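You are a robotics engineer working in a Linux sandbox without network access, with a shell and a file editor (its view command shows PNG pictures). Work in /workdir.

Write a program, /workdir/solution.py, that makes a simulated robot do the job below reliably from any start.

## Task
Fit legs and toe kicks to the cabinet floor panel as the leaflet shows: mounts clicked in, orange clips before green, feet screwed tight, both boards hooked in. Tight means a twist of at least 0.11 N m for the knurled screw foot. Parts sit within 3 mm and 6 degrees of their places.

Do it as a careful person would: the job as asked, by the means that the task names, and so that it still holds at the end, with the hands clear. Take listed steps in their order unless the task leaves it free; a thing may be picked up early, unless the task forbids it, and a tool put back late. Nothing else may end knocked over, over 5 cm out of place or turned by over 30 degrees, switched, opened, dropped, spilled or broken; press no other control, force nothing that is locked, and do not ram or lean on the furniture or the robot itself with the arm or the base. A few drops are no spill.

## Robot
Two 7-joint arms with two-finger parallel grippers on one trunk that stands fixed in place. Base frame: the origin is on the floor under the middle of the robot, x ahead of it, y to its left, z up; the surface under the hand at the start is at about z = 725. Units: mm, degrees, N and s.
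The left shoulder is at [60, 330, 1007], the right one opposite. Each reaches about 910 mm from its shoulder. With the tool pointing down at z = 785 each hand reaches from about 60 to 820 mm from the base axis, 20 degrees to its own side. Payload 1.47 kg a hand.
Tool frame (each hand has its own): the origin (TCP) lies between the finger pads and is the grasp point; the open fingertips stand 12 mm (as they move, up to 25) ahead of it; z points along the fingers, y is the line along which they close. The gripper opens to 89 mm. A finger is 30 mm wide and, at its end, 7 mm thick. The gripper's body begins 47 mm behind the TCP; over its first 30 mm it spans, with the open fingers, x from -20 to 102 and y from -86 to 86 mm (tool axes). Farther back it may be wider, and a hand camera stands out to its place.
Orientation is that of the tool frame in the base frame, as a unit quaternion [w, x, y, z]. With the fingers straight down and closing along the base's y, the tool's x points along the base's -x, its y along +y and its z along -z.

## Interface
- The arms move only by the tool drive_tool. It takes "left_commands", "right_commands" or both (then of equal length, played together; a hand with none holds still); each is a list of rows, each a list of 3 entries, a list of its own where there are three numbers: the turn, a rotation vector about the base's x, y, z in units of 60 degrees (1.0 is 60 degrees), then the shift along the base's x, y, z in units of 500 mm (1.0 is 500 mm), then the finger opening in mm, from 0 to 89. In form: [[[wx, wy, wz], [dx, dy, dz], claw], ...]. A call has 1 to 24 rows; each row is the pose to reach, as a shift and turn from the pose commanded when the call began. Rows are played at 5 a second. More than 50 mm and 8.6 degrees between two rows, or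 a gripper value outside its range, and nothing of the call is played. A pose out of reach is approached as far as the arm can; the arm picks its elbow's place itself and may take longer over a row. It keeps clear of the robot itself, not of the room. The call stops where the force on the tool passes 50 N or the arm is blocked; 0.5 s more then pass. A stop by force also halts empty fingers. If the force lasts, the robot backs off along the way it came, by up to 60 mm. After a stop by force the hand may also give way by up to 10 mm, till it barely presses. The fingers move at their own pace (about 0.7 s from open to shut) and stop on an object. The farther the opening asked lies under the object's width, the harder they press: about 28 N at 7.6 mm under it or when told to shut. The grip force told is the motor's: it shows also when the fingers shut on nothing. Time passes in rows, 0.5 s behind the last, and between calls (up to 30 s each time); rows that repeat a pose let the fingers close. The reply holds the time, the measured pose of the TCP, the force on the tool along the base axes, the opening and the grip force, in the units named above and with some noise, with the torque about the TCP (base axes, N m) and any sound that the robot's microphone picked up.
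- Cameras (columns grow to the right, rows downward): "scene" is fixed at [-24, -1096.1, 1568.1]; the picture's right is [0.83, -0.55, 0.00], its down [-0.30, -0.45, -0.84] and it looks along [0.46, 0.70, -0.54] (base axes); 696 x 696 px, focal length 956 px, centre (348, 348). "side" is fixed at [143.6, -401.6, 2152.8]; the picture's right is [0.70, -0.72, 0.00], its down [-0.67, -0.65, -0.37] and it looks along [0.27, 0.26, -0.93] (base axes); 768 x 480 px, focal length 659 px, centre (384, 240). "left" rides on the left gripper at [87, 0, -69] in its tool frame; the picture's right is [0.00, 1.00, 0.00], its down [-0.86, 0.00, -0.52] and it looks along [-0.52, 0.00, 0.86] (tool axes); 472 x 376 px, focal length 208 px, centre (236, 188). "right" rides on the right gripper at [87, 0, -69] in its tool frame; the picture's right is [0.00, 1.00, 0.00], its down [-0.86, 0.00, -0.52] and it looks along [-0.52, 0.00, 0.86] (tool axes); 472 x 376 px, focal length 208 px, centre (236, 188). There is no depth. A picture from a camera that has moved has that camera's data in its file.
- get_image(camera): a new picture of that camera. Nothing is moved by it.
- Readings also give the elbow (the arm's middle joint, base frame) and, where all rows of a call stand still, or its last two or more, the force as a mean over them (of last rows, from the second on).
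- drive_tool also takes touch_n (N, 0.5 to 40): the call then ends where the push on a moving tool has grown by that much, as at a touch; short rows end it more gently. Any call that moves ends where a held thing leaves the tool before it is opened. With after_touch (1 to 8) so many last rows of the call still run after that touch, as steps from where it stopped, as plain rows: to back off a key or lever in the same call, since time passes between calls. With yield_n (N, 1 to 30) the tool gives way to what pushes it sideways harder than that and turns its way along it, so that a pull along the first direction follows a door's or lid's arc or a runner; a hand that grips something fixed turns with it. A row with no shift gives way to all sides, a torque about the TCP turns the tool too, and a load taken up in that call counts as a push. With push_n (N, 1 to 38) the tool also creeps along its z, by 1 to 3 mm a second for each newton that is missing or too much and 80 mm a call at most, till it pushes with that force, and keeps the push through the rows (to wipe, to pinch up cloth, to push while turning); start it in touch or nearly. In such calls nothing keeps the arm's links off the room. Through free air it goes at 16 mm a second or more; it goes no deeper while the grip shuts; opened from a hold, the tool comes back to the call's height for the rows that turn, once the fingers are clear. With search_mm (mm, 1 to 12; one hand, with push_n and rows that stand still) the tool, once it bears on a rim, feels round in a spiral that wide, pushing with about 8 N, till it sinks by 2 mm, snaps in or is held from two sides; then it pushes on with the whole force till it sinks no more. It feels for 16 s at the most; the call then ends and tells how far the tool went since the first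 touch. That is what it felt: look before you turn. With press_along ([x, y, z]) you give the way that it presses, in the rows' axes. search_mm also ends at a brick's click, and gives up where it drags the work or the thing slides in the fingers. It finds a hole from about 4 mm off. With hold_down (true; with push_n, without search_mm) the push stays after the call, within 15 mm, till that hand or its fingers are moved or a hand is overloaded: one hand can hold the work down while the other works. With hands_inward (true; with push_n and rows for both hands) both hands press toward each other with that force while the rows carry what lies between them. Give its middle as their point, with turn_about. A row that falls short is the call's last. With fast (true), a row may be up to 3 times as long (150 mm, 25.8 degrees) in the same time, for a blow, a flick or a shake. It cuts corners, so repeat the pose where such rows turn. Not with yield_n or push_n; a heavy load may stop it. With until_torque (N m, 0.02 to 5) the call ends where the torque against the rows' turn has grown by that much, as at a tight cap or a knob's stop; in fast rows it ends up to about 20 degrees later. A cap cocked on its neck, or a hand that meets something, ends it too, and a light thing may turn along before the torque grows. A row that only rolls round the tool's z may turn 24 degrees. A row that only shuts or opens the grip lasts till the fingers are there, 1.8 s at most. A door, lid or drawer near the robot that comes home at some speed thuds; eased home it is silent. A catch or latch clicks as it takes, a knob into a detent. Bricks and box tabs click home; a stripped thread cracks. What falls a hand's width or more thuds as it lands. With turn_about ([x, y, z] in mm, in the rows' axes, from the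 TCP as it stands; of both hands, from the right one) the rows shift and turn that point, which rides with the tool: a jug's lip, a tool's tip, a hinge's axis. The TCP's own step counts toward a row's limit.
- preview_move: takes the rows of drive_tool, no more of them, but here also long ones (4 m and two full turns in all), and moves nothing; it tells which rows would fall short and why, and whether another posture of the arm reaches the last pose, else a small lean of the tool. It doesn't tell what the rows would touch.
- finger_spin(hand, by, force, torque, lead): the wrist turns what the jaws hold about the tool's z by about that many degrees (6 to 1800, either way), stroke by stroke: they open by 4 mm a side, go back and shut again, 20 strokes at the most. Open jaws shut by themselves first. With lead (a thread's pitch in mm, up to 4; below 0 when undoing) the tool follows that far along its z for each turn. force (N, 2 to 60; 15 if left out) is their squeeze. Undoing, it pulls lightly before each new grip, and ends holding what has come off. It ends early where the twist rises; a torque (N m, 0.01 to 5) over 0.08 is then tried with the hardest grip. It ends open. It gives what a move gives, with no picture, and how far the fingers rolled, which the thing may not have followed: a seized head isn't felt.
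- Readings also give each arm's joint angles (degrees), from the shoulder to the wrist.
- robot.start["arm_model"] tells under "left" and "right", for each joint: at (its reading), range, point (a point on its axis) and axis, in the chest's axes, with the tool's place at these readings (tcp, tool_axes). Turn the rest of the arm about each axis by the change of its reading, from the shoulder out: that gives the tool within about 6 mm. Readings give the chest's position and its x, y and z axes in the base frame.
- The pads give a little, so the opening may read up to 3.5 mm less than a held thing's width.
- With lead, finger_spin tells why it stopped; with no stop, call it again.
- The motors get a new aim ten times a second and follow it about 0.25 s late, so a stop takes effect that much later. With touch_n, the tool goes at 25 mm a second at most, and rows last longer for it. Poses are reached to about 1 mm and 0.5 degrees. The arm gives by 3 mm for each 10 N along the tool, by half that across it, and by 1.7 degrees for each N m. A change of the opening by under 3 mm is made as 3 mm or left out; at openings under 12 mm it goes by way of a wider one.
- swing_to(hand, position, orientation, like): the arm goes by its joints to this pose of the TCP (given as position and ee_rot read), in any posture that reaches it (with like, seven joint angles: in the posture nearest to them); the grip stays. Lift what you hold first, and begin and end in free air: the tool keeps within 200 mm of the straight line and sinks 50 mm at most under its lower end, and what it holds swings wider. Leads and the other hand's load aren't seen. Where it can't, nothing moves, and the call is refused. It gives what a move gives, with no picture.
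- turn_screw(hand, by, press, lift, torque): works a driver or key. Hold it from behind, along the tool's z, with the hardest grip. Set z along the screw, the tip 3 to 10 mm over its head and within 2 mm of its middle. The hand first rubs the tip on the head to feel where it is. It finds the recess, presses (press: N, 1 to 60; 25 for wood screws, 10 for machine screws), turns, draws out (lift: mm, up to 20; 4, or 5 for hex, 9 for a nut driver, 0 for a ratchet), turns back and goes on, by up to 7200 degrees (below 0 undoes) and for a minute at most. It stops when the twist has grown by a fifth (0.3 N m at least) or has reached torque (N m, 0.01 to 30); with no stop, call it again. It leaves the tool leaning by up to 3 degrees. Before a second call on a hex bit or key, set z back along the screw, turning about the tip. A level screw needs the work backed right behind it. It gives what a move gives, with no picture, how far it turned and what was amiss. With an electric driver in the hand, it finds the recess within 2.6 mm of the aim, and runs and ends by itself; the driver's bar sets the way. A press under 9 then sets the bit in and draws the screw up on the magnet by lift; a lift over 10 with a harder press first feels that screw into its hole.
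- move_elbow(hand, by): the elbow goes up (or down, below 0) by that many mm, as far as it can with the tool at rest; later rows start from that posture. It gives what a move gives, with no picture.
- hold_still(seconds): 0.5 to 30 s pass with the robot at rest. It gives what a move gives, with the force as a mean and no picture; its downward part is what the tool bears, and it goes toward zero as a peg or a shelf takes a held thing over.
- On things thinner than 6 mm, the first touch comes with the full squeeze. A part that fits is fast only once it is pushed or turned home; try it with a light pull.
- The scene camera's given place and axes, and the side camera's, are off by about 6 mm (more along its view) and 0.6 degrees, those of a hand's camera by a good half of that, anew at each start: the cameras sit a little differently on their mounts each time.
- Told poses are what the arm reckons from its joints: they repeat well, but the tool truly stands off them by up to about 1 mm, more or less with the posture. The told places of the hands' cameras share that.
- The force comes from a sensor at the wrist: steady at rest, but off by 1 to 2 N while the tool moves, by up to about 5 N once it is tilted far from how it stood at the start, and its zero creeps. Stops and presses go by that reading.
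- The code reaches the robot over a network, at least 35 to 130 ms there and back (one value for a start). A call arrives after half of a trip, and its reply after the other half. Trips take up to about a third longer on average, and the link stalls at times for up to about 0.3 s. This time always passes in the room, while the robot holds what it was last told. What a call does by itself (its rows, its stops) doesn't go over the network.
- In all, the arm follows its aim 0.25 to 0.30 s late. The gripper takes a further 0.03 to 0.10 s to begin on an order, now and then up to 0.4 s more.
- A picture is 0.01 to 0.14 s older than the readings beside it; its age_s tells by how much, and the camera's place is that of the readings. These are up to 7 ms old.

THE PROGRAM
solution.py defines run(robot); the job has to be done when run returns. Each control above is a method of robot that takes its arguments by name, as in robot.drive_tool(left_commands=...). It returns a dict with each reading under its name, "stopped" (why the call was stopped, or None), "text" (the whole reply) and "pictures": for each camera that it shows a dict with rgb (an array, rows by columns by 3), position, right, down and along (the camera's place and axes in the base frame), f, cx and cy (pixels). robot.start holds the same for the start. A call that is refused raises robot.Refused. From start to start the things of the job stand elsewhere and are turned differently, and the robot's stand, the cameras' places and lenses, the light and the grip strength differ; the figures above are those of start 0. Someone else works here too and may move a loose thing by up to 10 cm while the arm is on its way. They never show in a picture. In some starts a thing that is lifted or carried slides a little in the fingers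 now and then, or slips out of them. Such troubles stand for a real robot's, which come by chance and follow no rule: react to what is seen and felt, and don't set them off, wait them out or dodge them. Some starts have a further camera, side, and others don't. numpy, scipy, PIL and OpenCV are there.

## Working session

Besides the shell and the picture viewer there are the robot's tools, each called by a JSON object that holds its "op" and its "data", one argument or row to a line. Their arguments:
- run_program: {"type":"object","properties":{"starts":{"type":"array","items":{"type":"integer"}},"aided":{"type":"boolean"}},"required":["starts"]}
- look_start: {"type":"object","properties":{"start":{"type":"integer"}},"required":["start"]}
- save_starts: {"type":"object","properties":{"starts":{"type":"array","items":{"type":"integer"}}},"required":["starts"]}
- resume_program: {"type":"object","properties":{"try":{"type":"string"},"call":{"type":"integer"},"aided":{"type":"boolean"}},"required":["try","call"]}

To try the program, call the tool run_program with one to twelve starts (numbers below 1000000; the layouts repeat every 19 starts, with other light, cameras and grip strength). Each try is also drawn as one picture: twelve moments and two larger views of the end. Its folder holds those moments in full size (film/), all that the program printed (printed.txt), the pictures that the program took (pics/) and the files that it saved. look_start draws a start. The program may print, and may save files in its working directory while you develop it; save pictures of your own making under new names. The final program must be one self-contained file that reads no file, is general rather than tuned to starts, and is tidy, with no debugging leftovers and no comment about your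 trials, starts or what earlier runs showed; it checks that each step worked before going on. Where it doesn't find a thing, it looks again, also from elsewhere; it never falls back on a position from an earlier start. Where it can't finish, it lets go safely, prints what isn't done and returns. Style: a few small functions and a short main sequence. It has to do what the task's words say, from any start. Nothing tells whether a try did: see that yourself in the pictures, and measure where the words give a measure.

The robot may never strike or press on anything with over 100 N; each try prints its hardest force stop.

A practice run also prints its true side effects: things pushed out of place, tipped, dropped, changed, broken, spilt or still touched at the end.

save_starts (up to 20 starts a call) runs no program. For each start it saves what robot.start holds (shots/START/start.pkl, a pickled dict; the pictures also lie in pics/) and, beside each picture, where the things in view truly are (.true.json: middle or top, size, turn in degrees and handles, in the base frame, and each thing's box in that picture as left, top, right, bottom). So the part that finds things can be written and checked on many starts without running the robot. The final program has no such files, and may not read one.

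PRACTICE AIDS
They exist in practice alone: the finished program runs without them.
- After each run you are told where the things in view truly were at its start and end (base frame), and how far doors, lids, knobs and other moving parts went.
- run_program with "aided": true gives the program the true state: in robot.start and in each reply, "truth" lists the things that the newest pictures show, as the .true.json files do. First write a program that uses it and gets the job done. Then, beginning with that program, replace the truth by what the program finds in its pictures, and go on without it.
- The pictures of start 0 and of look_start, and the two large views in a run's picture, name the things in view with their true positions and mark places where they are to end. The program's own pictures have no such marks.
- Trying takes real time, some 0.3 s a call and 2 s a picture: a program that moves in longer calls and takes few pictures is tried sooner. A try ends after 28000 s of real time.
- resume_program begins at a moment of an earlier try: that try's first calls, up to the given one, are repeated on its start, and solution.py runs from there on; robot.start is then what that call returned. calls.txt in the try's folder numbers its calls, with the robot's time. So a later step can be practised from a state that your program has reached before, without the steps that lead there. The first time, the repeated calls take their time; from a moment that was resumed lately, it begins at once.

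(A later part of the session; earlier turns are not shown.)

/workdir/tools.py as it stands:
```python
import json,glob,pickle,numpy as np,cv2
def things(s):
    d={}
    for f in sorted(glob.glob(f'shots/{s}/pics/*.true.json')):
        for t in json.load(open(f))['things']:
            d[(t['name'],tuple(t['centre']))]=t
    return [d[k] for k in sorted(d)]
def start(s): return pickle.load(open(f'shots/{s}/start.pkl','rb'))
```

View /tmp/sc0.jpg

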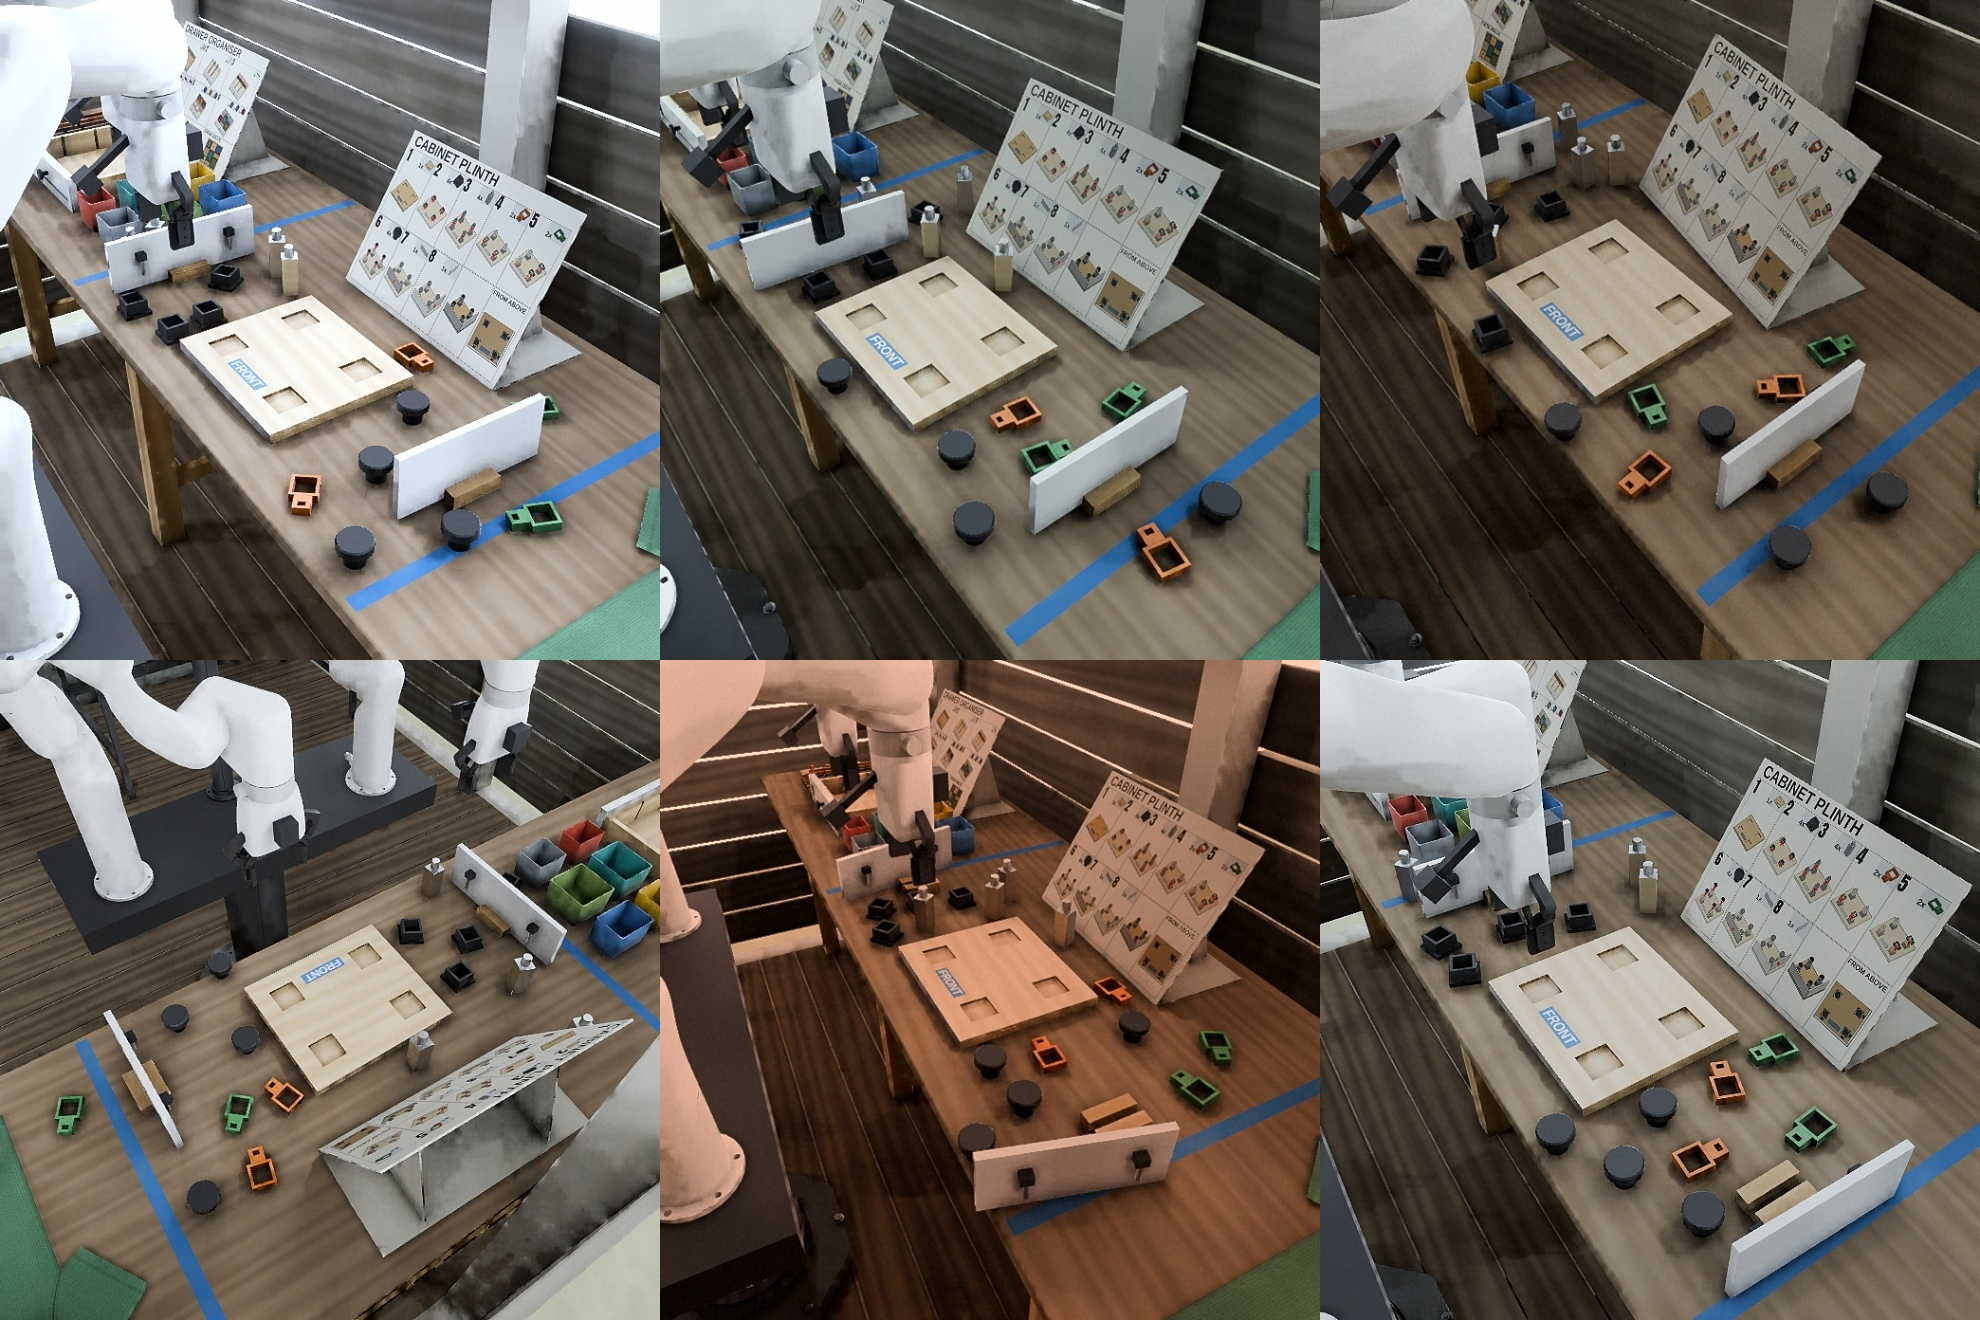

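View /tmp/sc6.jpg

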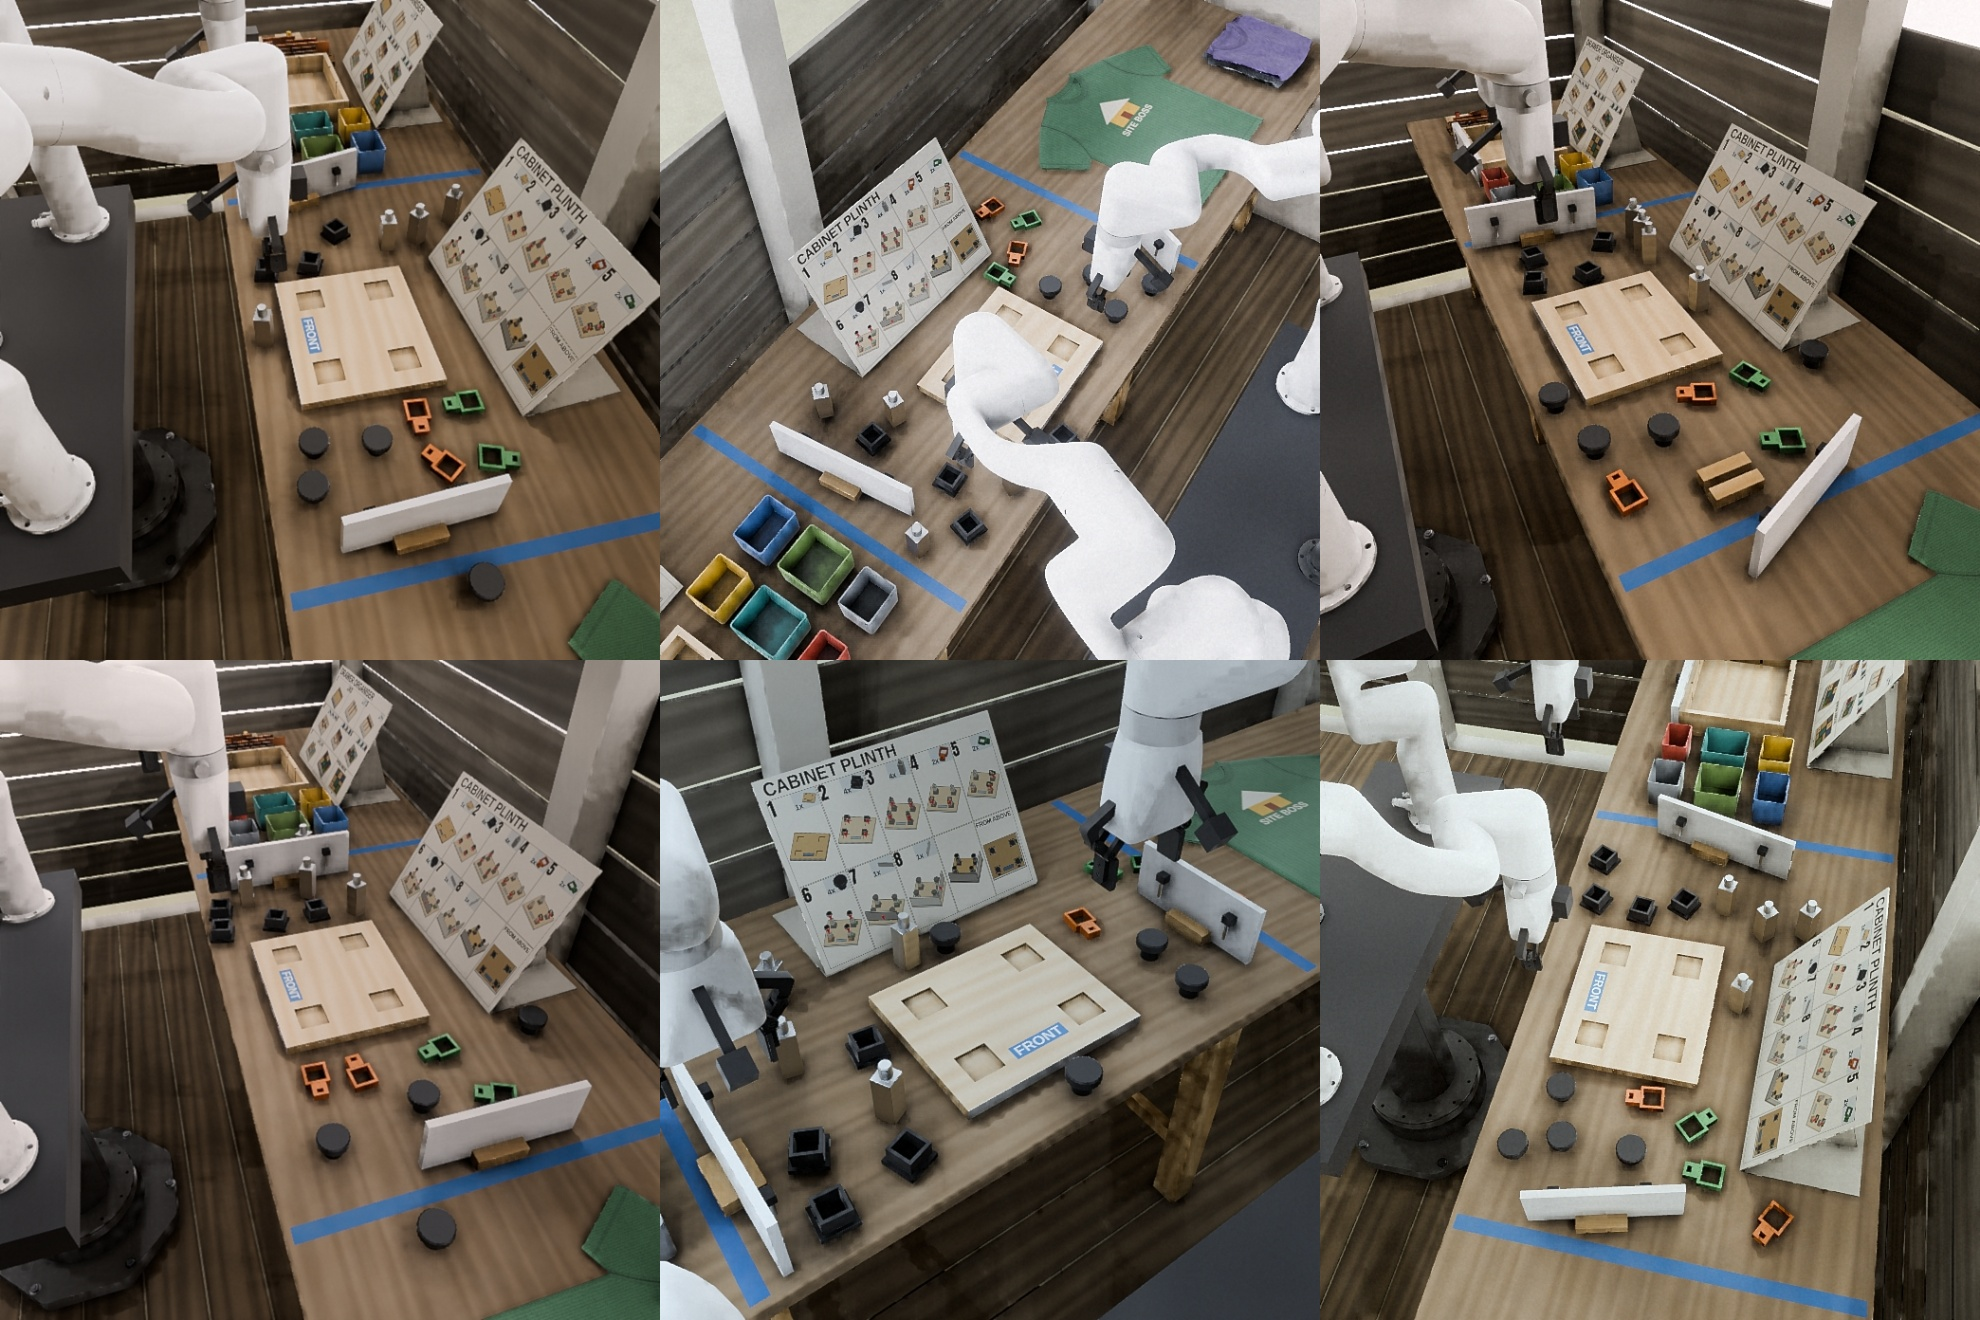

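View /tmp/sc12.jpg

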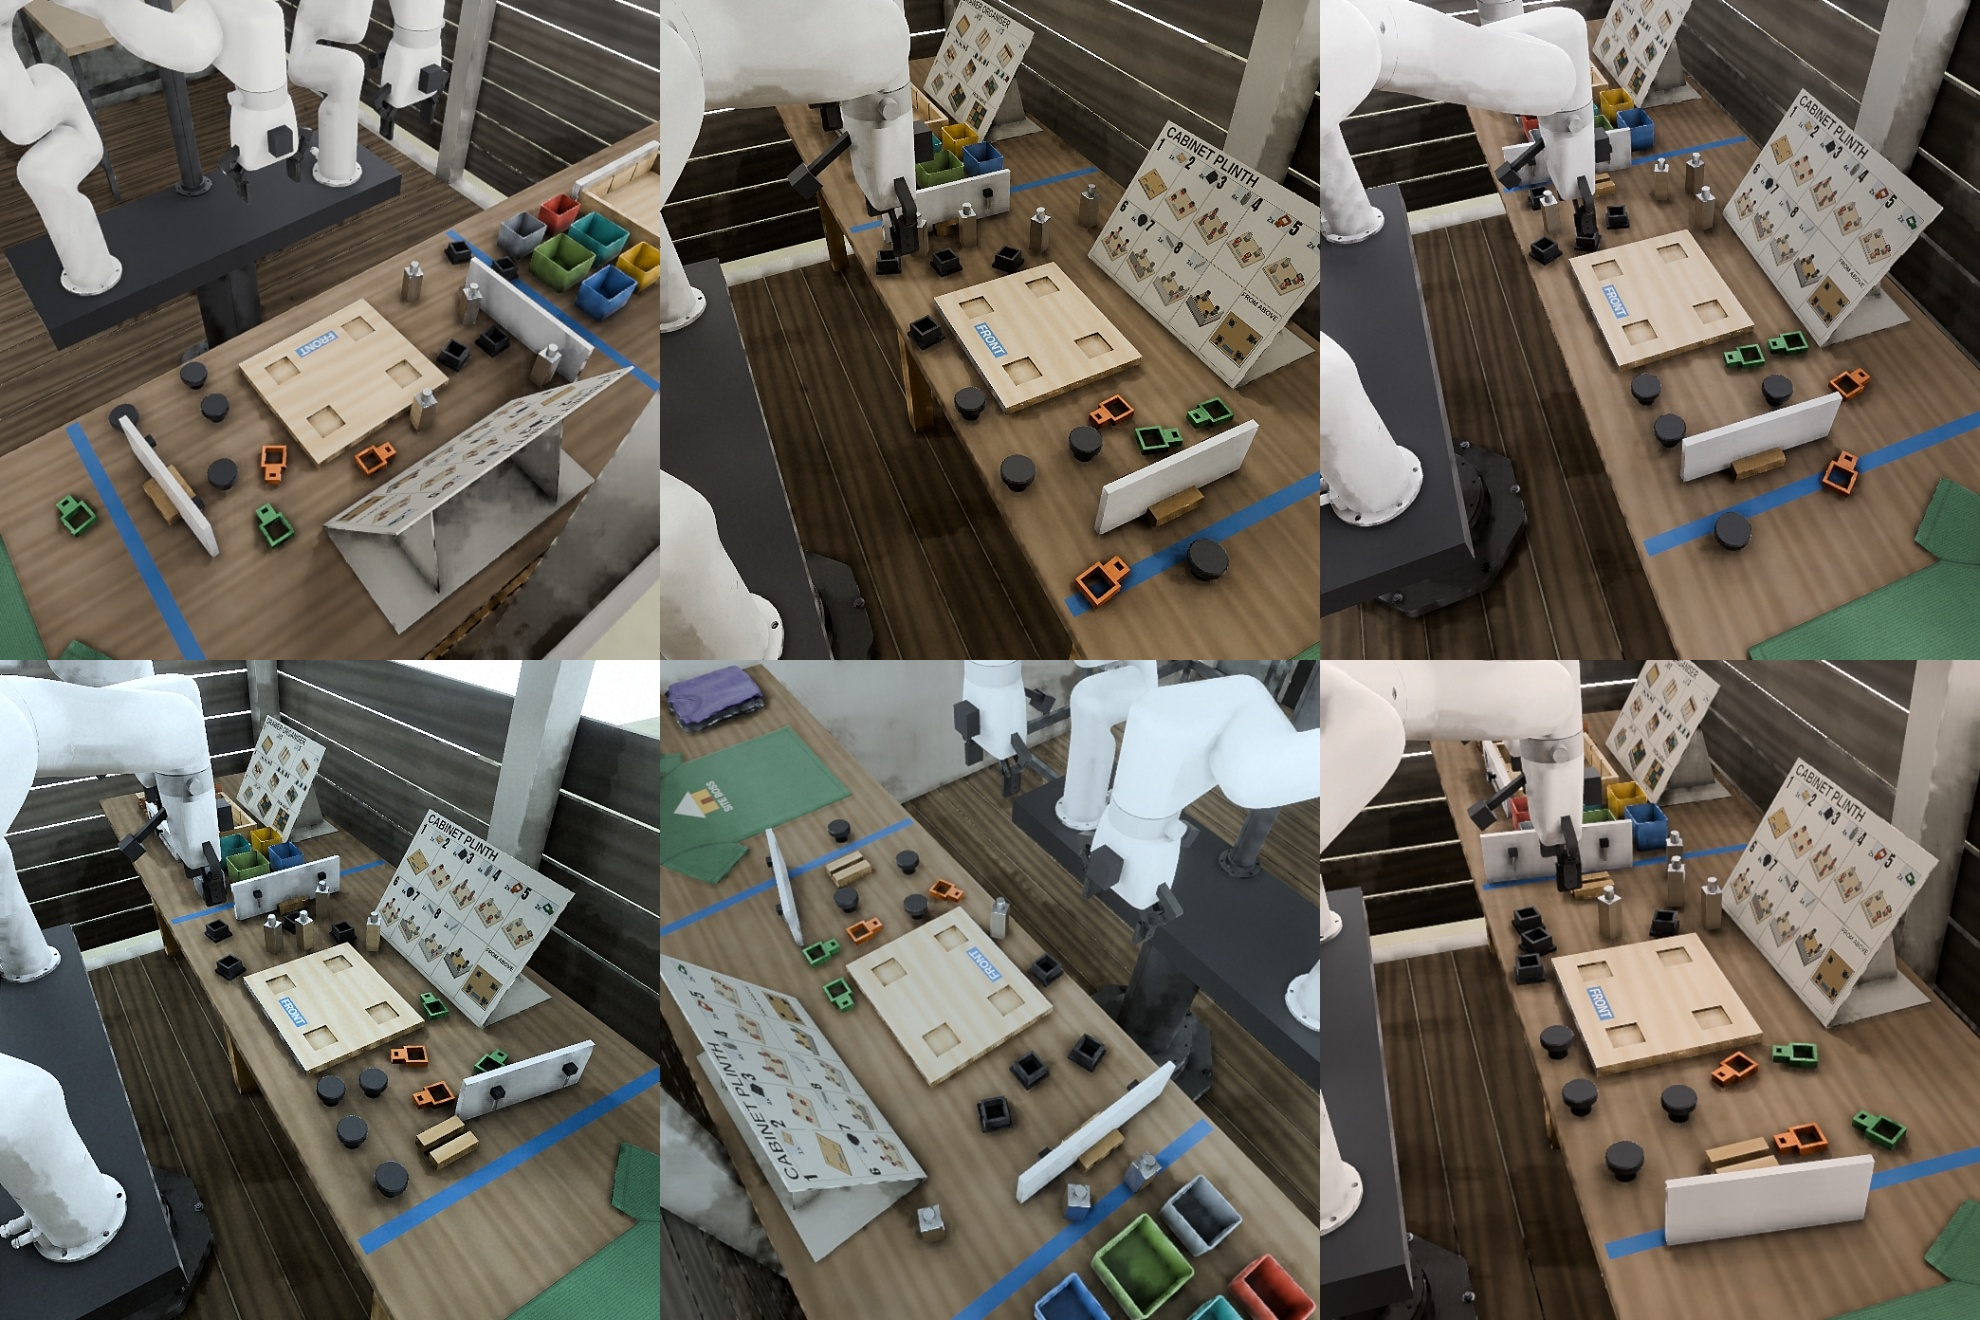

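```bash
cd /workdir; python3 -c "
from tools import *
im=cv2.imread('shots/0/pics/000_scene.png')
src=np.float32([[437,136],[620,224],[520,412],[365,296]])
W,H=1500,1125
M=cv2.getPerspectiveTransform(src,np.float32([[0,0],[W,0],[W,H],[0,H]]))
cv2.imwrite('/tmp/a.jpg',cv2.warpPerspective(im,M,(W,H),flags=cv2.INTER_CUBIC))
for s in range(19):
    print(s,[(t['name'].split()[-1][:4],int(t['centre'][0]),int(t['centre'][1])) for t in things(s)])
"
```

```text
0 [('moun', 443, 253), ('moun', 468, 143), ('moun', 539, 151), ('clip', 662, -525), ('clip', 825, -358), ('foot', 434, -451), ('foot', 560, -500), ('foot', 665, -268), ('kick', 582, 324), ('clip', 440, -322), ('clip', 762, -151), ('kick', 639, -416), ('leg', 503, 386), ('leg', 565, 416), ('leg', 711, 158), ('leg', 727, 229)]
1 [('moun', 469, 288), ('moun', 499, 63), ('moun', 612, 58), ('clip', 579, -447), ('clip', 731, -438), ('foot', 416, -156), ('foot', 433, -480), ('foot', 480, -376), ('kick', 559, 137), ('clip', 585, -365), ('clip', 591, -632), ('kick', 610, -514), ('leg', 678, 206), ('leg', 717, 46), ('leg', 760, -113), ('leg', 851, 129)]
2 [('moun', 512, 1), ('moun', 521, 204), ('moun', 757, 208), ('clip', 613, -256), ('clip', 893, -341), ('foot', 499, -213), ('foot', 601, -530), ('foot', 655, -344), ('kick', 692, 327), ('clip', 536, -338), ('clip', 778, -345), ('kick', 705, -421), ('leg', 599, 144), ('leg', 853, 243), ('leg', 899, 360), ('leg', 906, 211)]
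3 [('moun', 515, 110), ('moun', 521, 368), ('moun', 658, 118), ('clip', 525, -622), ('clip', 678, -383), ('foot', 390, -265), ('foot', 456, -390), ('foot', 568, -305), ('kick', 584, 283), ('clip', 688, -300), ('clip', 779, -396), ('kick', 557, -481), ('leg', 441, 221), ('leg', 733, 201), ('leg', 762, -63), ('leg', 887, 194)]
4 [('moun', 455, 114), ('moun', 474, 210), ('moun', 650, 180), ('clip', 731, -480), ('clip', 824, -431), ('foot', 399, -444), ('foot', 481, -316), ('foot', 723, -346), ('kick', 562, 330), ('clip', 574, -324), ('clip', 762, -240), ('kick', 480, -552), ('leg', 541, 118), ('leg', 692, 101), ('leg', 748, 153), ('leg', 771, -54)]
5 [('moun', 435, 241), ('moun', 440, 152), ('moun', 554, 213), ('clip', 690, -383), ('clip', 742, -249), ('foot', 410, -221), ('foot', 497, -412), ('foot', 541, -255), ('kick', 590, 327), ('clip', 550, -341), ('clip', 649, -258), ('kick', 594, -489), ('leg', 449, 410), ('leg', 609, 418), ('leg', 789, 147), ('leg', 816, 223)]
6 [('moun', 447, 99), ('moun', 473, 177), ('moun', 540, 100), ('clip', 732, -298), ('clip', 752, -411), ('foot', 465, -332), ('foot', 565, -348), ('foot', 653, -592), ('kick', 560, 323), ('clip', 650, -309), ('clip', 660, -398), ('kick', 594, -485), ('leg', 420, -83), ('leg', 717, 134), ('leg', 788, 142), ('leg', 885, 192)]
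7 [('moun', 414, 41), ('moun', 464, 290), ('moun', 722, 243), ('clip', 736, -235), ('clip', 776, -399), ('foot', 442, -386), ('foot', 473, -278), ('foot', 623, -256), ('kick', 713, 332), ('clip', 741, -306), ('clip', 866, -383), ('kick', 539, -498), ('leg', 442, 176), ('leg', 518, 371), ('leg', 715, 179), ('leg', 842, 243)]
8 [('moun', 486, 171), ('moun', 513, 268), ('moun', 600, 155), ('clip', 702, -405), ('clip', 737, -265), ('foot', 414, -179), ('foot', 438, -295), ('foot', 542, -318), ('kick', 550, 365), ('clip', 447, -384), ('clip', 633, -259), ('kick', 650, -513), ('leg', 748, 163), ('leg', 759, 222), ('leg', 760, -39), ('leg', 764, 281)]
9 [('moun', 462, 112), ('moun', 471, 190), ('moun', 578, 116), ('clip', 753, -321), ('clip', 799, -435), ('foot', 529, -449), ('foot', 614, -612), ('foot', 931, -318), ('kick', 646, 275), ('clip', 541, -325), ('clip', 611, -327), ('kick', 759, -506), ('leg', 534, 214), ('leg', 675, 209), ('leg', 708, 362), ('leg', 757, 110)]
10 [('moun', 433, 256), ('moun', 451, 143), ('moun', 638, 98), ('clip', 744, -545), ('clip', 775, -457), ('foot', 416, -104), ('foot', 465, -358), ('foot', 563, -371), ('kick', 546, 322), ('clip', 570, -582), ('clip', 679, -331), ('kick', 576, -470), ('leg', 527, 126), ('leg', 671, 198), ('leg', 769, -45), ('leg', 803, 159)]
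11 [('moun', 441, 276), ('moun', 450, 170), ('moun', 625, 195), ('clip', 734, -268), ('clip', 758, -351), ('foot', 448, -374), ('foot', 497, -258), ('foot', 637, -344), ('kick', 674, 343), ('clip', 638, -240), ('clip', 874, -411), ('kick', 617, -439), ('leg', 706, 205), ('leg', 765, -16), ('leg', 789, 158), ('leg', 868, 176)]
12 [('moun', 469, 370), ('moun', 568, 410), ('moun', 700, 240), ('clip', 561, -561), ('clip', 760, -316), ('foot', 439, -282), ('foot', 452, -425), ('foot', 649, -339), ('kick', 710, 307), ('clip', 672, -258), ('clip', 765, -110), ('kick', 628, -414), ('leg', 502, 197), ('leg', 618, 248), ('leg', 753, 2), ('leg', 813, 250)]
13 [('moun', 463, 73), ('moun', 472, 301), ('moun', 576, 249), ('clip', 694, -298), ('clip', 793, -292), ('foot', 461, -122), ('foot', 467, -269), ('foot', 619, -487), ('kick', 640, 377), ('clip', 497, -446), ('clip', 656, -223), ('kick', 647, -377), ('leg', 546, 318), ('leg', 652, 308), ('leg', 779, 226), ('leg', 922, 261)]
14 [('moun', 422, 101), ('moun', 460, 284), ('moun', 515, 103), ('clip', 670, -304), ('clip', 756, -305), ('foot', 483, -318), ('foot', 488, -406), ('foot', 680, -399), ('kick', 555, 355), ('clip', 703, -558), ('clip', 811, -421), ('kick', 599, -475), ('leg', 458, 179), ('leg', 724, 206), ('leg', 768, 70), ('leg', 804, 198)]
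15 [('moun', 448, 104), ('moun', 473, 252), ('moun', 733, 95), ('clip', 767, -214), ('clip', 769, -395), ('foot', 464, -403), ('foot', 474, -315), ('foot', 546, -335), ('kick', 682, 279), ('clip', 627, -400), ('clip', 645, -304), ('kick', 754, -481), ('leg', 568, 127), ('leg', 637, 106), ('leg', 736, 203), ('leg', 773, 23)]
16 [('moun', 467, 155), ('moun', 569, 124), ('moun', 664, 153), ('clip', 738, -315), ('clip', 758, -201), ('foot', 481, -417), ('foot', 534, -296), ('foot', 640, -394), ('kick', 566, 272), ('clip', 452, -307), ('clip', 644, -314), ('kick', 739, -478), ('leg', 426, -157), ('leg', 549, 363), ('leg', 656, 339), ('leg', 839, 244)]
17 [('moun', 447, 163), ('moun', 447, 242), ('moun', 680, 153), ('clip', 750, -251), ('clip', 790, -427), ('foot', 420, -259), ('foot', 445, -394), ('foot', 546, -313), ('kick', 547, 415), ('clip', 649, -256), ('clip', 680, -415), ('kick', 583, -523), ('leg', 583, 171), ('leg', 732, 240), ('leg', 763, 341), ('leg', 765, 142)]
18 [('moun', 416, -44), ('moun', 433, 193), ('moun', 639, 172), ('clip', 716, -309), ('clip', 876, -399), ('foot', 428, -303), ('foot', 461, -400), ('foot', 500, -295), ('kick', 577, 272), ('clip', 569, -610), ('clip', 693, -414), ('kick', 598, -480), ('leg', 468, 109), ('leg', 683, 332), ('leg', 714, 192), ('leg', 779, 278)]
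```

View /tmp/a.jpg

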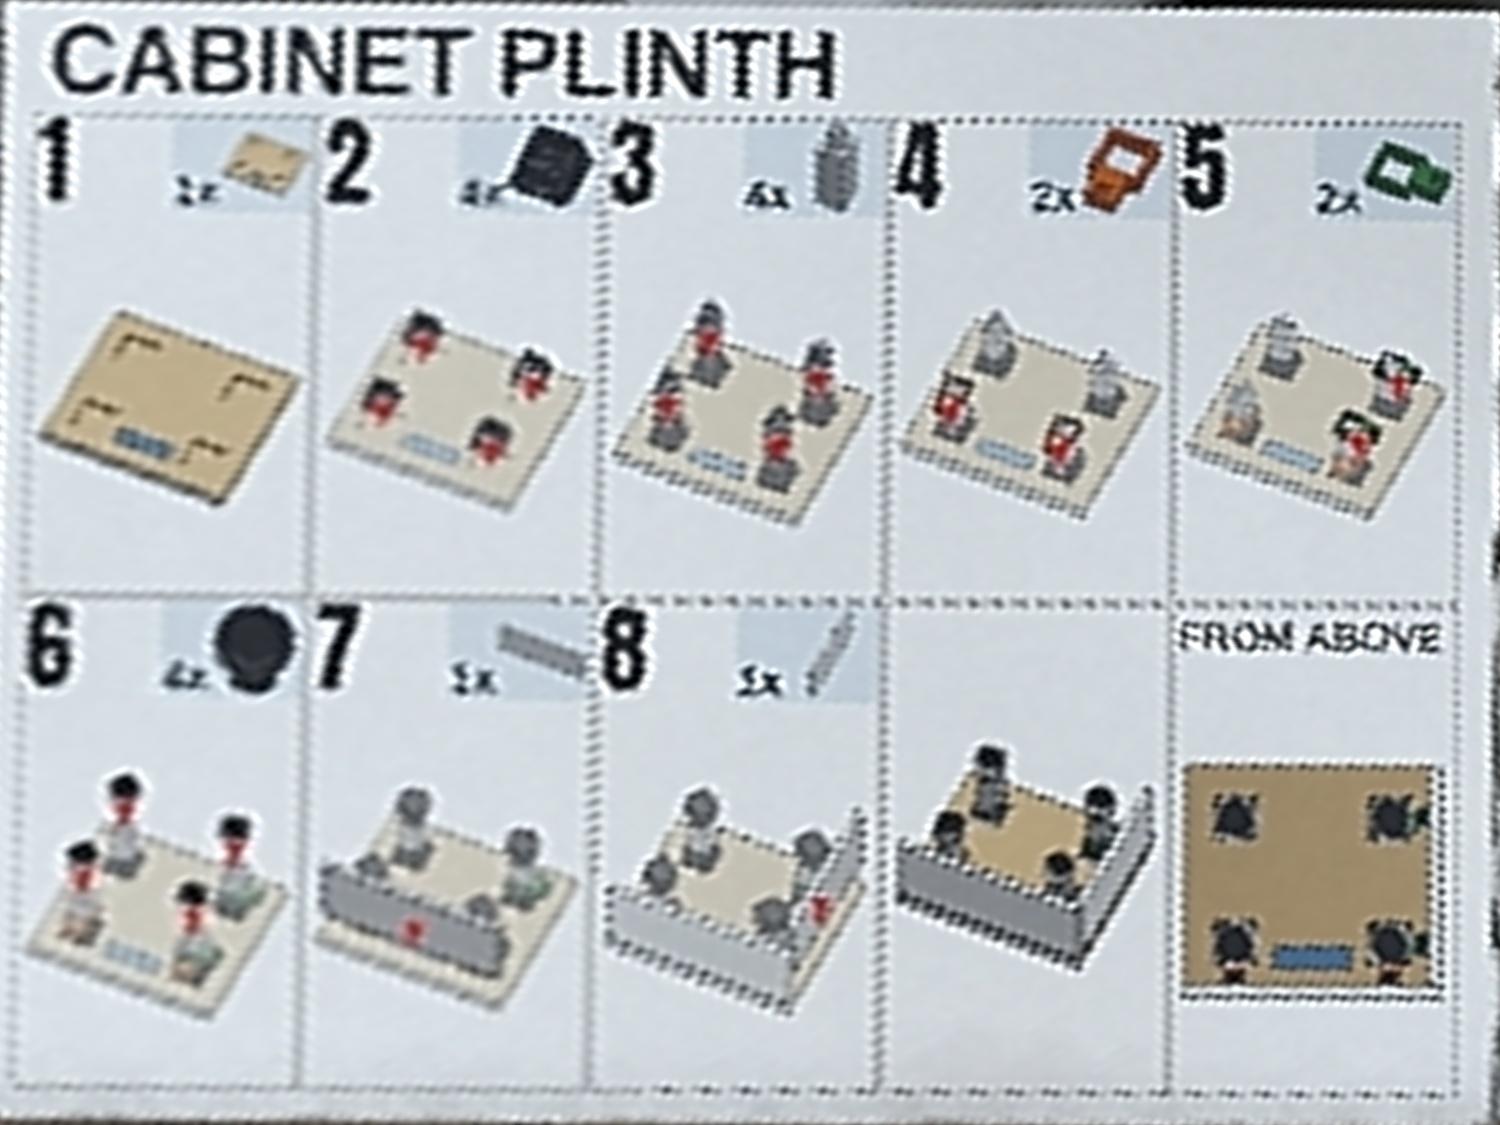

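```bash
cd /workdir; cat > mot.py <<'E'
import numpy as np, pickle, time
from scipy.spatial.transform import Rotation as Rot
DOWN=np.diag([-1.,1,-1])
def Rz(a): return Rot.from_euler('z',a,degrees=True).as_matrix()
def Ry(a): return Rot.from_euler('y',a,degrees=True).as_matrix()
def Rx(a): return Rot.from_euler('x',a,degrees=True).as_matrix()
class Bot:
    def __init__(s,robot):
        s.r=robot; s.last=robot.start; s.open={h:s.last[h+'_opening'] for h in('left','right')}; s.shots=[]
    def pose(s,h):
        q=s.last[h+'_ee_rot']; return np.array(s.last[h+'_position'],float),Rot.from_quat([*q[1:],q[0]]).as_matrix()
    def call(s,name,**k):
        s.last=getattr(s.r,name)(**k); return s.last
    def go(s,h,p,R=None,o=None,step=45,astep=8,hold=0,**k):
        p0,R0=s.pose(h)
        if R is None:R=R0
        if o is not None: s.open[h]=o
        d=np.array(p,float)-p0; w=Rot.from_matrix(R@R0.T).as_rotvec(degrees=True)
        n=int(max(1,np.ceil(np.linalg.norm(d)/step),np.ceil(np.linalg.norm(w)/astep)))
        if n+hold>24:
            f=20/n
            s.go(h,p0+d*f,Rot.from_rotvec(w*f,degrees=True).as_matrix()@R0,o,step,astep,0,**k)
            if s.last['stopped']: return s.last
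            return s.go(h,p,R,o,step,astep,hold,**k)
        rows=[[list(w*i/n/60),list(d*i/n/500),float(min(89,s.open[h]))] for i in range(1,n+1)]
        rows+=[rows[-1]]*hold
        return s.call('drive_tool',**{h+'_commands':rows},**k)
    def rel(s,h,d=(0,0,0),w=(0,0,0),o=None,n=1,hold=0,**k):
        if o is not None: s.open[h]=o
        d=np.array(d,float);w=np.array(w,float)
        rows=[[list(w*i/n/60),list(d*i/n/500),float(min(89,s.open[h]))] for i in range(1,n+1)]
        rows+=[rows[-1]]*hold
        return s.call('drive_tool',**{h+'_commands':rows},**k)
    def shot(s,cam,tag=''):
        r=s.r.get_image(camera=cam)
        s.shots.append(dict(tag=tag,cam=cam,pic=r['pictures'][cam],read={k:v for k,v in r.items() if k!='pictures'}))
        return r
    def save(s,n='shots.pkl'): pickle.dump(s.shots,open(n,'wb'))
    def show(s,h,tag=''):
        l=s.last
        print(tag,'t',l['time_s'],'p',l[h+'_position'],'F',l[h+'_wrist_force'],'T',l[h+'_wrist_torque'],'o',l[h+'_opening'],l[h+'_grip_force'],'q',l[h+'_joint angles'],'stop',l['stopped'],{k:v for k,v in l.items() if not k.startswith(('left','right','chest')) and k not in('text','pictures','time_s','stopped','truth','arm_model')})
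E
cat > mk.sh <<'E'
#!/bin/bash
cat mot.py $1 > solution.py
E
chmod +x mk.sh
cat > e1.py <<'E'
def run(robot):
    b=Bot(robot)
    print(robot.start.get('truth'))
    t=time.time()
    r=b.go('left',[480,270,1050],DOWN); print(r['text'],r.keys(),r['pictures'].keys(),time.time()-t)
    r=b.go('right',[560,-60,1000],DOWN); b.show('right'); r=b.shot('right','panel'); print(r['text'],r.keys(),time.time()-t); print(r.get('truth'))
    b.go('right',[620,-60,900],DOWN); b.shot('right','panel')
    b.go('right',[520,-140,800],DOWN); b.shot('right','pocket')
    b.go('right',[700,-60,960],Ry(-30)@DOWN); b.shot('right','leaflet');b.show('right')
    b.go('right',[740,-130,900],Ry(-30)@DOWN); b.shot('right','leaflet');b.show('right')
    b.go('right',[500,-300,950],DOWN)
    b.go('right',[450,-322,800],DOWN); b.shot('right','clip');b.show('right')
    b.go('right',[450,-322,900],DOWN); 
    b.go('right',[440,-451,900],DOWN); 
    b.go('right',[440,-451,810],DOWN); b.shot('right','foot');b.show('right')
    b.go('right',[440,-451,950],DOWN); 
    b.go('left',[470,143,900],DOWN); b.shot('left','mount');b.show('left')
    b.go('left',[480,143,800],DOWN); b.shot('left','mount');b.show('left')
    b.go('left',[480,143,900],DOWN)
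    b.go('left',[711,158,900],DOWN); b.shot('left','leg');b.show('left')
    b.go('left',[690,158,850],DOWN); b.shot('left','leg');b.show('left')
    b.go('left',[600,200,900],DOWN)
    b.go('left',[600,240,900],Rz(90)@DOWN); b.shot('left','board');b.show('left')
    b.go('left',[600,240,860],Rz(90)@DOWN); b.shot('left','board');b.show('left')
    b.shot('scene')
    b.save()
E
./mk.sh e1.py
```

```text
(no output)
```

{"op": "run_program", "data": {
  "starts": [0],
  "aided": true
}}

```text
start 0: the program ran to its end; ended at 31 s after 34 calls; force stops 0; side effects: none; picture: runs/002_start0/film.png
truly, at the start (base frame, mm): square cabinet leg middle [727.0, 229.0, 772.0], turned 150.0 degrees; square cabinet leg middle [503.0, 386.0, 772.0], turned -172.0 degrees; square cabinet leg middle [711.0, 158.0, 772.0], turned 152.0 degrees; square cabinet leg middle [565.0, 416.0, 772.0], turned 135.0 degrees; orange kick clip middle [440.0, -322.0, 732.0], turned -39.0 degrees; orange kick clip middle [762.0, -151.0, 732.0], turned 0.0 degrees; green kick clip middle [662.0, -525.0, 732.0], turned -114.0 degrees; green kick clip middle [825.0, -358.0, 732.0], turned -117.0 degrees; long toe kick middle [582.0, 324.0, 779.0], turned 179.0 degrees; short toe kick middle [639.0, -416.0, 779.0], turned -1.0 degrees; black leg mount middle [468.0, 143.0, 740.0], turned -180.0 degrees; knurled screw foot middle [434.0, -451.0, 743.0], turned -24.0 degrees; black leg mount middle [443.0, 253.0, 740.0], turned 177.0 degrees; knurled screw foot middle [560.0, -500.0, 743.0], turned 175.0 degrees; black leg mount middle [539.0, 151.0, 740.0], turned -90.0 degrees; knurled screw foot middle [665.0, -268.0, 743.0], turned -106.0 degrees
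truly, at the end (base frame, mm): square cabinet leg middle [727.0, 229.0, 772.0], turned 150.0 degrees; square cabinet leg middle [503.0, 386.0, 772.0], turned -172.0 degrees; square cabinet leg middle [711.0, 158.0, 772.0], turned 152.0 degrees; square cabinet leg middle [565.0, 416.0, 772.0], turned 135.0 degrees; orange kick clip middle [440.0, -322.0, 732.0], turned -39.0 degrees; orange kick clip middle [762.0, -151.0, 732.0], turned 0.0 degrees; green kick clip middle [662.0, -525.0, 732.0], turned -114.0 degrees; green kick clip middle [825.0, -358.0, 732.0], turned -117.0 degrees; long toe kick middle [582.0, 324.0, 779.0], turned 179.0 degrees; short toe kick middle [639.0, -416.0, 779.0], turned -1.0 degrees; black leg mount middle [468.0, 143.0, 740.0], turned -180.0 degrees; knurled screw foot middle [434.0, -451.0, 743.0], turned -24.0 degrees; black leg mount middle [443.0, 253.0, 740.0], turned 177.0 degrees; knurled screw foot middle [560.0, -500.0, 743.0], turned 175.0 degrees; black leg mount middle [539.0, 151.0, 740.0], turned -90.0 degrees; knurled screw foot middle [665.0, -268.0, 743.0], turned -106.0 degrees
': [729.0, 829.0]}, {'name': 'short toe kick', 'centre': [639.0, -416.0, 779.0], 'size': [243.0, 28.0, 100.0], 'yaw': -1.0, 'tilt': 0, 'foot_top_z': [729.0, 829.0]}, {'name': 'black leg mount', 'centre': [468.0, 143.0, 740.0], 'size': [50.0, 50.0, 30.0], 'yaw': -180.0, 'tilt': 0, 'foot_top_z': [725.0, 755.0]}, {'name': 'knurled screw foot', 'centre': [434.0, -451.0, 743.0], 'size': [49.0, 49.0, 37.0], 'yaw': -24.0, 'tilt': 0, 'foot_top_z': [725.0, 762.0]}, {'name': 'black leg mount', 'centre': [443.0, 253.0, 740.0], 'size': [50.0, 50.0, 30.0], 'yaw': 177.0, 'tilt': 0, 'foot_top_z': [725.0, 755.0]}, {'name': 'knurled screw foot', 'centre': [560.0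, -500.0, 743.0], 'size': [49.0, 49.0, 37.0], 'yaw': 175.0, 'tilt': 0, 'foot_top_z': [725.0, 762.0]}, {'name': 'black leg mount', 'centre': [539.0, 151.0, 740.0], 'size': [50.0, 50.0, 30.0], 'yaw': -90.0, 'tilt': 0, 'foot_top_z': [725.0, 755.0]}, {'name': 'knurled screw foot', 'centre': [665.0, -268.0, 743.0], 'size': [49.0, 49.0, 37.0], 'yaw': -106.0, 'tilt': 0, 'foot_top_z': [725.0, 762.0]}]
 t 7.1 p [701.3, -60.7, 960.4] F [0.4, 0.0, 0.1] T [0.02, 0.05, 0.01] o 88.9 0.0 q [44.3, 28.8, -23.0, 92.6, -3.8, 33.7, -150.7] stop None {}
 t 8.4 p [739.0, -127.7, 900.8] F [-0.7, 0.7, 0.4] T [-0.05, -0.05, -0.02] o 88.9 0.0 q [34.8, 34.7, -20.0, 94.1, 2.6, 24.4, -161.2] stop None {}
 t 12.4 p [450.6, -322.0, 800.0] F [0.1, 0.2, 0.2] T [-0.01, 0.02, 0.0] o 88.9 0.0 q [108.0, -10.7, -108.5, 144.4, -18.6, 33.7, -164.8] stop None {}
 t 16.1 p [439.9, -449.3, 810.3] F [-0.1, -0.1, 0.0] T [0.03, -0.01, 0.0] o 88.9 0.1 q [77.2, -35.7, -94.9, 139.6, -50.3, 49.6, -160.8] stop None {}
 t 19.3 p [469.8, 143.1, 900.1] F [0.0, 0.0, 0.0] T [0.0, 0.0, 0.01] o 88.9 0.0 q [86.1, 2.3, -62.0, 127.3, 2.6, 51.7, -157.4] stop None {}
 t 20.8 p [480.1, 142.8, 799.6] F [0.0, -0.2, 0.4] T [0.02, -0.01, 0.0] o 88.9 0.0 q [71.6, 20.7, -47.7, 129.5, 24.7, 39.0, -173.8] stop None {}
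 t 23.9 p [712.0, 158.1, 900.8] F [0.8, 0.7, 0.0] T [-0.08, 0.07, 0.0] o 88.9 0.1 q [30.7, 49.7, -29.5, 59.4, 22.8, 76.1, -175.2] stop None {}
 t 25.0 p [690.1, 157.6, 850.9] F [-0.2, -0.2, 0.5] T [0.01, -0.03, -0.01] o 88.9 0.0 q [32.8, 45.6, -26.3, 74.3, 20.2, 64.4, -175.1] stop None {}
 t 29.6 p [601.0, 239.9, 900.6] F [0.3, 0.0, 0.0] T [-0.01, 0.02, 0.0] o 88.9 0.1 q [47.3, 24.4, -43.4, 103.8, 19.2, 59.5, -93.4] stop None {}
 t 30.7 p [599.7, 240.1, 859.5] F [0.1, 0.2, -0.3] T [-0.04, 0.01, -0.01] o 88.9 0.0 q [45.5, 27.2, -40.8, 106.8, 21.6, 54.0, -95.4] stop None {}
```

```bash
cd /workdir; ls runs/002_start0 runs/002_start0/pics | head -60; cut -c1-400 runs/002_start0/printed.txt | head -60; head -12 runs/002_start0/calls.txt | cut -c1-200
```

```text
runs/002_start0:
calls.txt
film
film.png
pics
printed.txt
shots.pkl
solution.py

runs/002_start0/pics:
000_left.json
000_left.png
000_right.json
000_right.png
000_scene.json
000_scene.png
000_side.json
000_side.png
003_right.json
003_right.png
005_right.json
005_right.png
008_right.json
008_right.png
010_right.json
010_right.png
012_right.json
012_right.png
016_right.json
016_right.png
021_right.json
021_right.png
024_left.json
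024_left.png
026_left.json
026_left.png
030_left.json
030_left.png
032_left.json
032_left.png
036_left.json
036_left.png
038_left.json
038_left.png
039_scene.json
039_scene.png
[{'name': 'square cabinet leg', 'centre': [727.0, 229.0, 772.0], 'size': [30.0, 30.0, 95.0], 'yaw': 150.0, 'tilt': 0, 'foot_top_z': [725.0, 820.0]}, {'name': 'square cabinet leg', 'centre': [503.0, 386.0, 772.0], 'size': [30.0, 30.0, 95.0], 'yaw': -172.0, 'tilt': 0, 'foot_top_z': [725.0, 820.0]}, {'name': 'square cabinet leg', 'centre': [711.0, 158.0, 772.0], 'size': [30.0, 30.0, 95.0], 'yaw': 152
time_s: 0.8
left_position: [480.1, 270.2, 1050.6]
left_ee_rot: [0.002, 0.001, 1.0, 0.0]
left_wrist_force: [-0.1, 0.2, 0.3]
left_wrist_torque: [-0.04, -0.01, -0.01]
left_opening: 88.9
left_grip_force: 0.1
left_joint angles: [75.7, -22.8, -56.8, 114.2, -19.4, 79.2, -155.4]
left_elbow: [80.9, 425.3, 1288.0]
right_position: [378.1, -101.4, 1061.0]
right_ee_rot: [0.0, 0.0, 1.0, 0.0]
right_wrist_force: [-0.1, 0.1, -0.1]
right_wrist_torque: [0.0, 0.0, 0.0]
right_opening: 88.9
right_grip_force: 0.0
right_joint angles: [49.3, -17.4, -11.6, 118.9, -3.5, 78.2, -141.1]
right_elbow: [42.9, -365.9, 1302.0]
left joints allow a turn about the tool's z of: [60.0, -340.0]
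chest position: [0.0, 0.1, 1007.1]
chest axes: [[1.0, 0.0, 0.0001], [0.0, 1.0, 0.0], [-0.0001, 0.0, 1.0]] dict_keys(['stopped', 'text', 'time_s', 'left_position', 'left_ee_rot', 'left_wrist_force', 'left_wrist_torque', 'left_opening', 'left_grip_force', 'left_joint angles', 'left_elbow', 'right_position', 'right_ee_rot', 'right_wrist_force', 'right_wrist_torque', 'right_opening', 'right_grip_force', 'right_joint angles', 'right_elb
 t 2.4 p [560.5, -60.2, 1000.0] F [0.0, -0.2, 0.7] T [0.03, 0.0, 0.0] o 88.9 0.1 q [41.7, 19.1, -16.3, 87.7, 5.5, 74.1, -155.3] stop None {}
taken dict_keys(['stopped', 'text', 'taken', 'truth', 'pictures']) 4.196301698684692
[{'name': 'square cabinet leg', 'centre': [727.0, 229.0, 772.0], 'size': [30.0, 30.0, 95.0], 'yaw': 150.0, 'tilt': 0, 'foot_top_z': [725.0, 820.0]}, {'name': 'square cabinet leg', 'centre': [503.0, 386.0, 772.0], 'size': [30.0, 30.0, 95.0], 'yaw': -172.0, 'tilt': 0, 'foot_top_z': [725.0, 820.0]}, {'name': 'square cabinet leg', 'centre': [711.0, 158.0, 772.0], 'size': [30.0, 30.0, 95.0], 'yaw': 152
 t 7.1 p [701.3, -60.7, 960.4] F [0.4, 0.0, 0.1] T [0.02, 0.05, 0.01] o 88.9 0.0 q [44.3, 28.8, -23.0, 92.6, -3.8, 33.7, -150.7] stop None {}
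 t 8.4 p [739.0, -127.7, 900.8] F [-0.7, 0.7, 0.4] T [-0.05, -0.05, -0.02] o 88.9 0.0 q [34.8, 34.7, -20.0, 94.1, 2.6, 24.4, -161.2] stop None {}
 t 12.4 p [450.6, -322.0, 800.0] F [0.1, 0.2, 0.2] T [-0.01, 0.02, 0.0] o 88.9 0.0 q [108.0, -10.7, -108.5, 144.4, -18.6, 33.7, -164.8] stop None {}
 t 16.1 p [439.9, -449.3, 810.3] F [-0.1, -0.1, 0.0] T [0.03, -0.01, 0.0] o 88.9 0.1 q [77.2, -35.7, -94.9, 139.6, -50.3, 49.6, -160.8] stop None {}
 t 19.3 p [469.8, 143.1, 900.1] F [0.0, 0.0, 0.0] T [0.0, 0.0, 0.01] o 88.9 0.0 q [86.1, 2.3, -62.0, 127.3, 2.6, 51.7, -157.4] stop None {}
 t 20.8 p [480.1, 142.8, 799.6] F [0.0, -0.2, 0.4] T [0.02, -0.01, 0.0] o 88.9 0.0 q [71.6, 20.7, -47.7, 129.5, 24.7, 39.0, -173.8] stop None {}
 t 23.9 p [712.0, 158.1, 900.8] F [0.8, 0.7, 0.0] T [-0.08, 0.07, 0.0] o 88.9 0.1 q [30.7, 49.7, -29.5, 59.4, 22.8, 76.1, -175.2] stop None {}
 t 25.0 p [690.1, 157.6, 850.9] F [-0.2, -0.2, 0.5] T [0.01, -0.03, -0.01] o 88.9 0.0 q [32.8, 45.6, -26.3, 74.3, 20.2, 64.4, -175.1] stop None {}
 t 29.6 p [601.0, 239.9, 900.6] F [0.3, 0.0, 0.0] T [-0.01, 0.02, 0.0] o 88.9 0.1 q [47.3, 24.4, -43.4, 103.8, 19.2, 59.5, -93.4] stop None {}
 t 30.7 p [599.7, 240.1, 859.5] F [0.1, 0.2, -0.3] T [-0.04, 0.01, -0.01] o 88.9 0.0 q [45.5, 27.2, -40.8, 106.8, 21.6, 54.0, -95.4] stop None {}
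1 0.8 s drive_tool
2 2.4 s drive_tool
3 2.5 s get_image
4 3.7 s drive_tool
5 3.8 s get_image
6 5.2 s drive_tool
7 5.3 s get_image
8 7.1 s drive_tool
9 7.2 s get_image
10 8.4 s drive_tool
11 8.5 s get_image
12 10.5 s drive_tool
```

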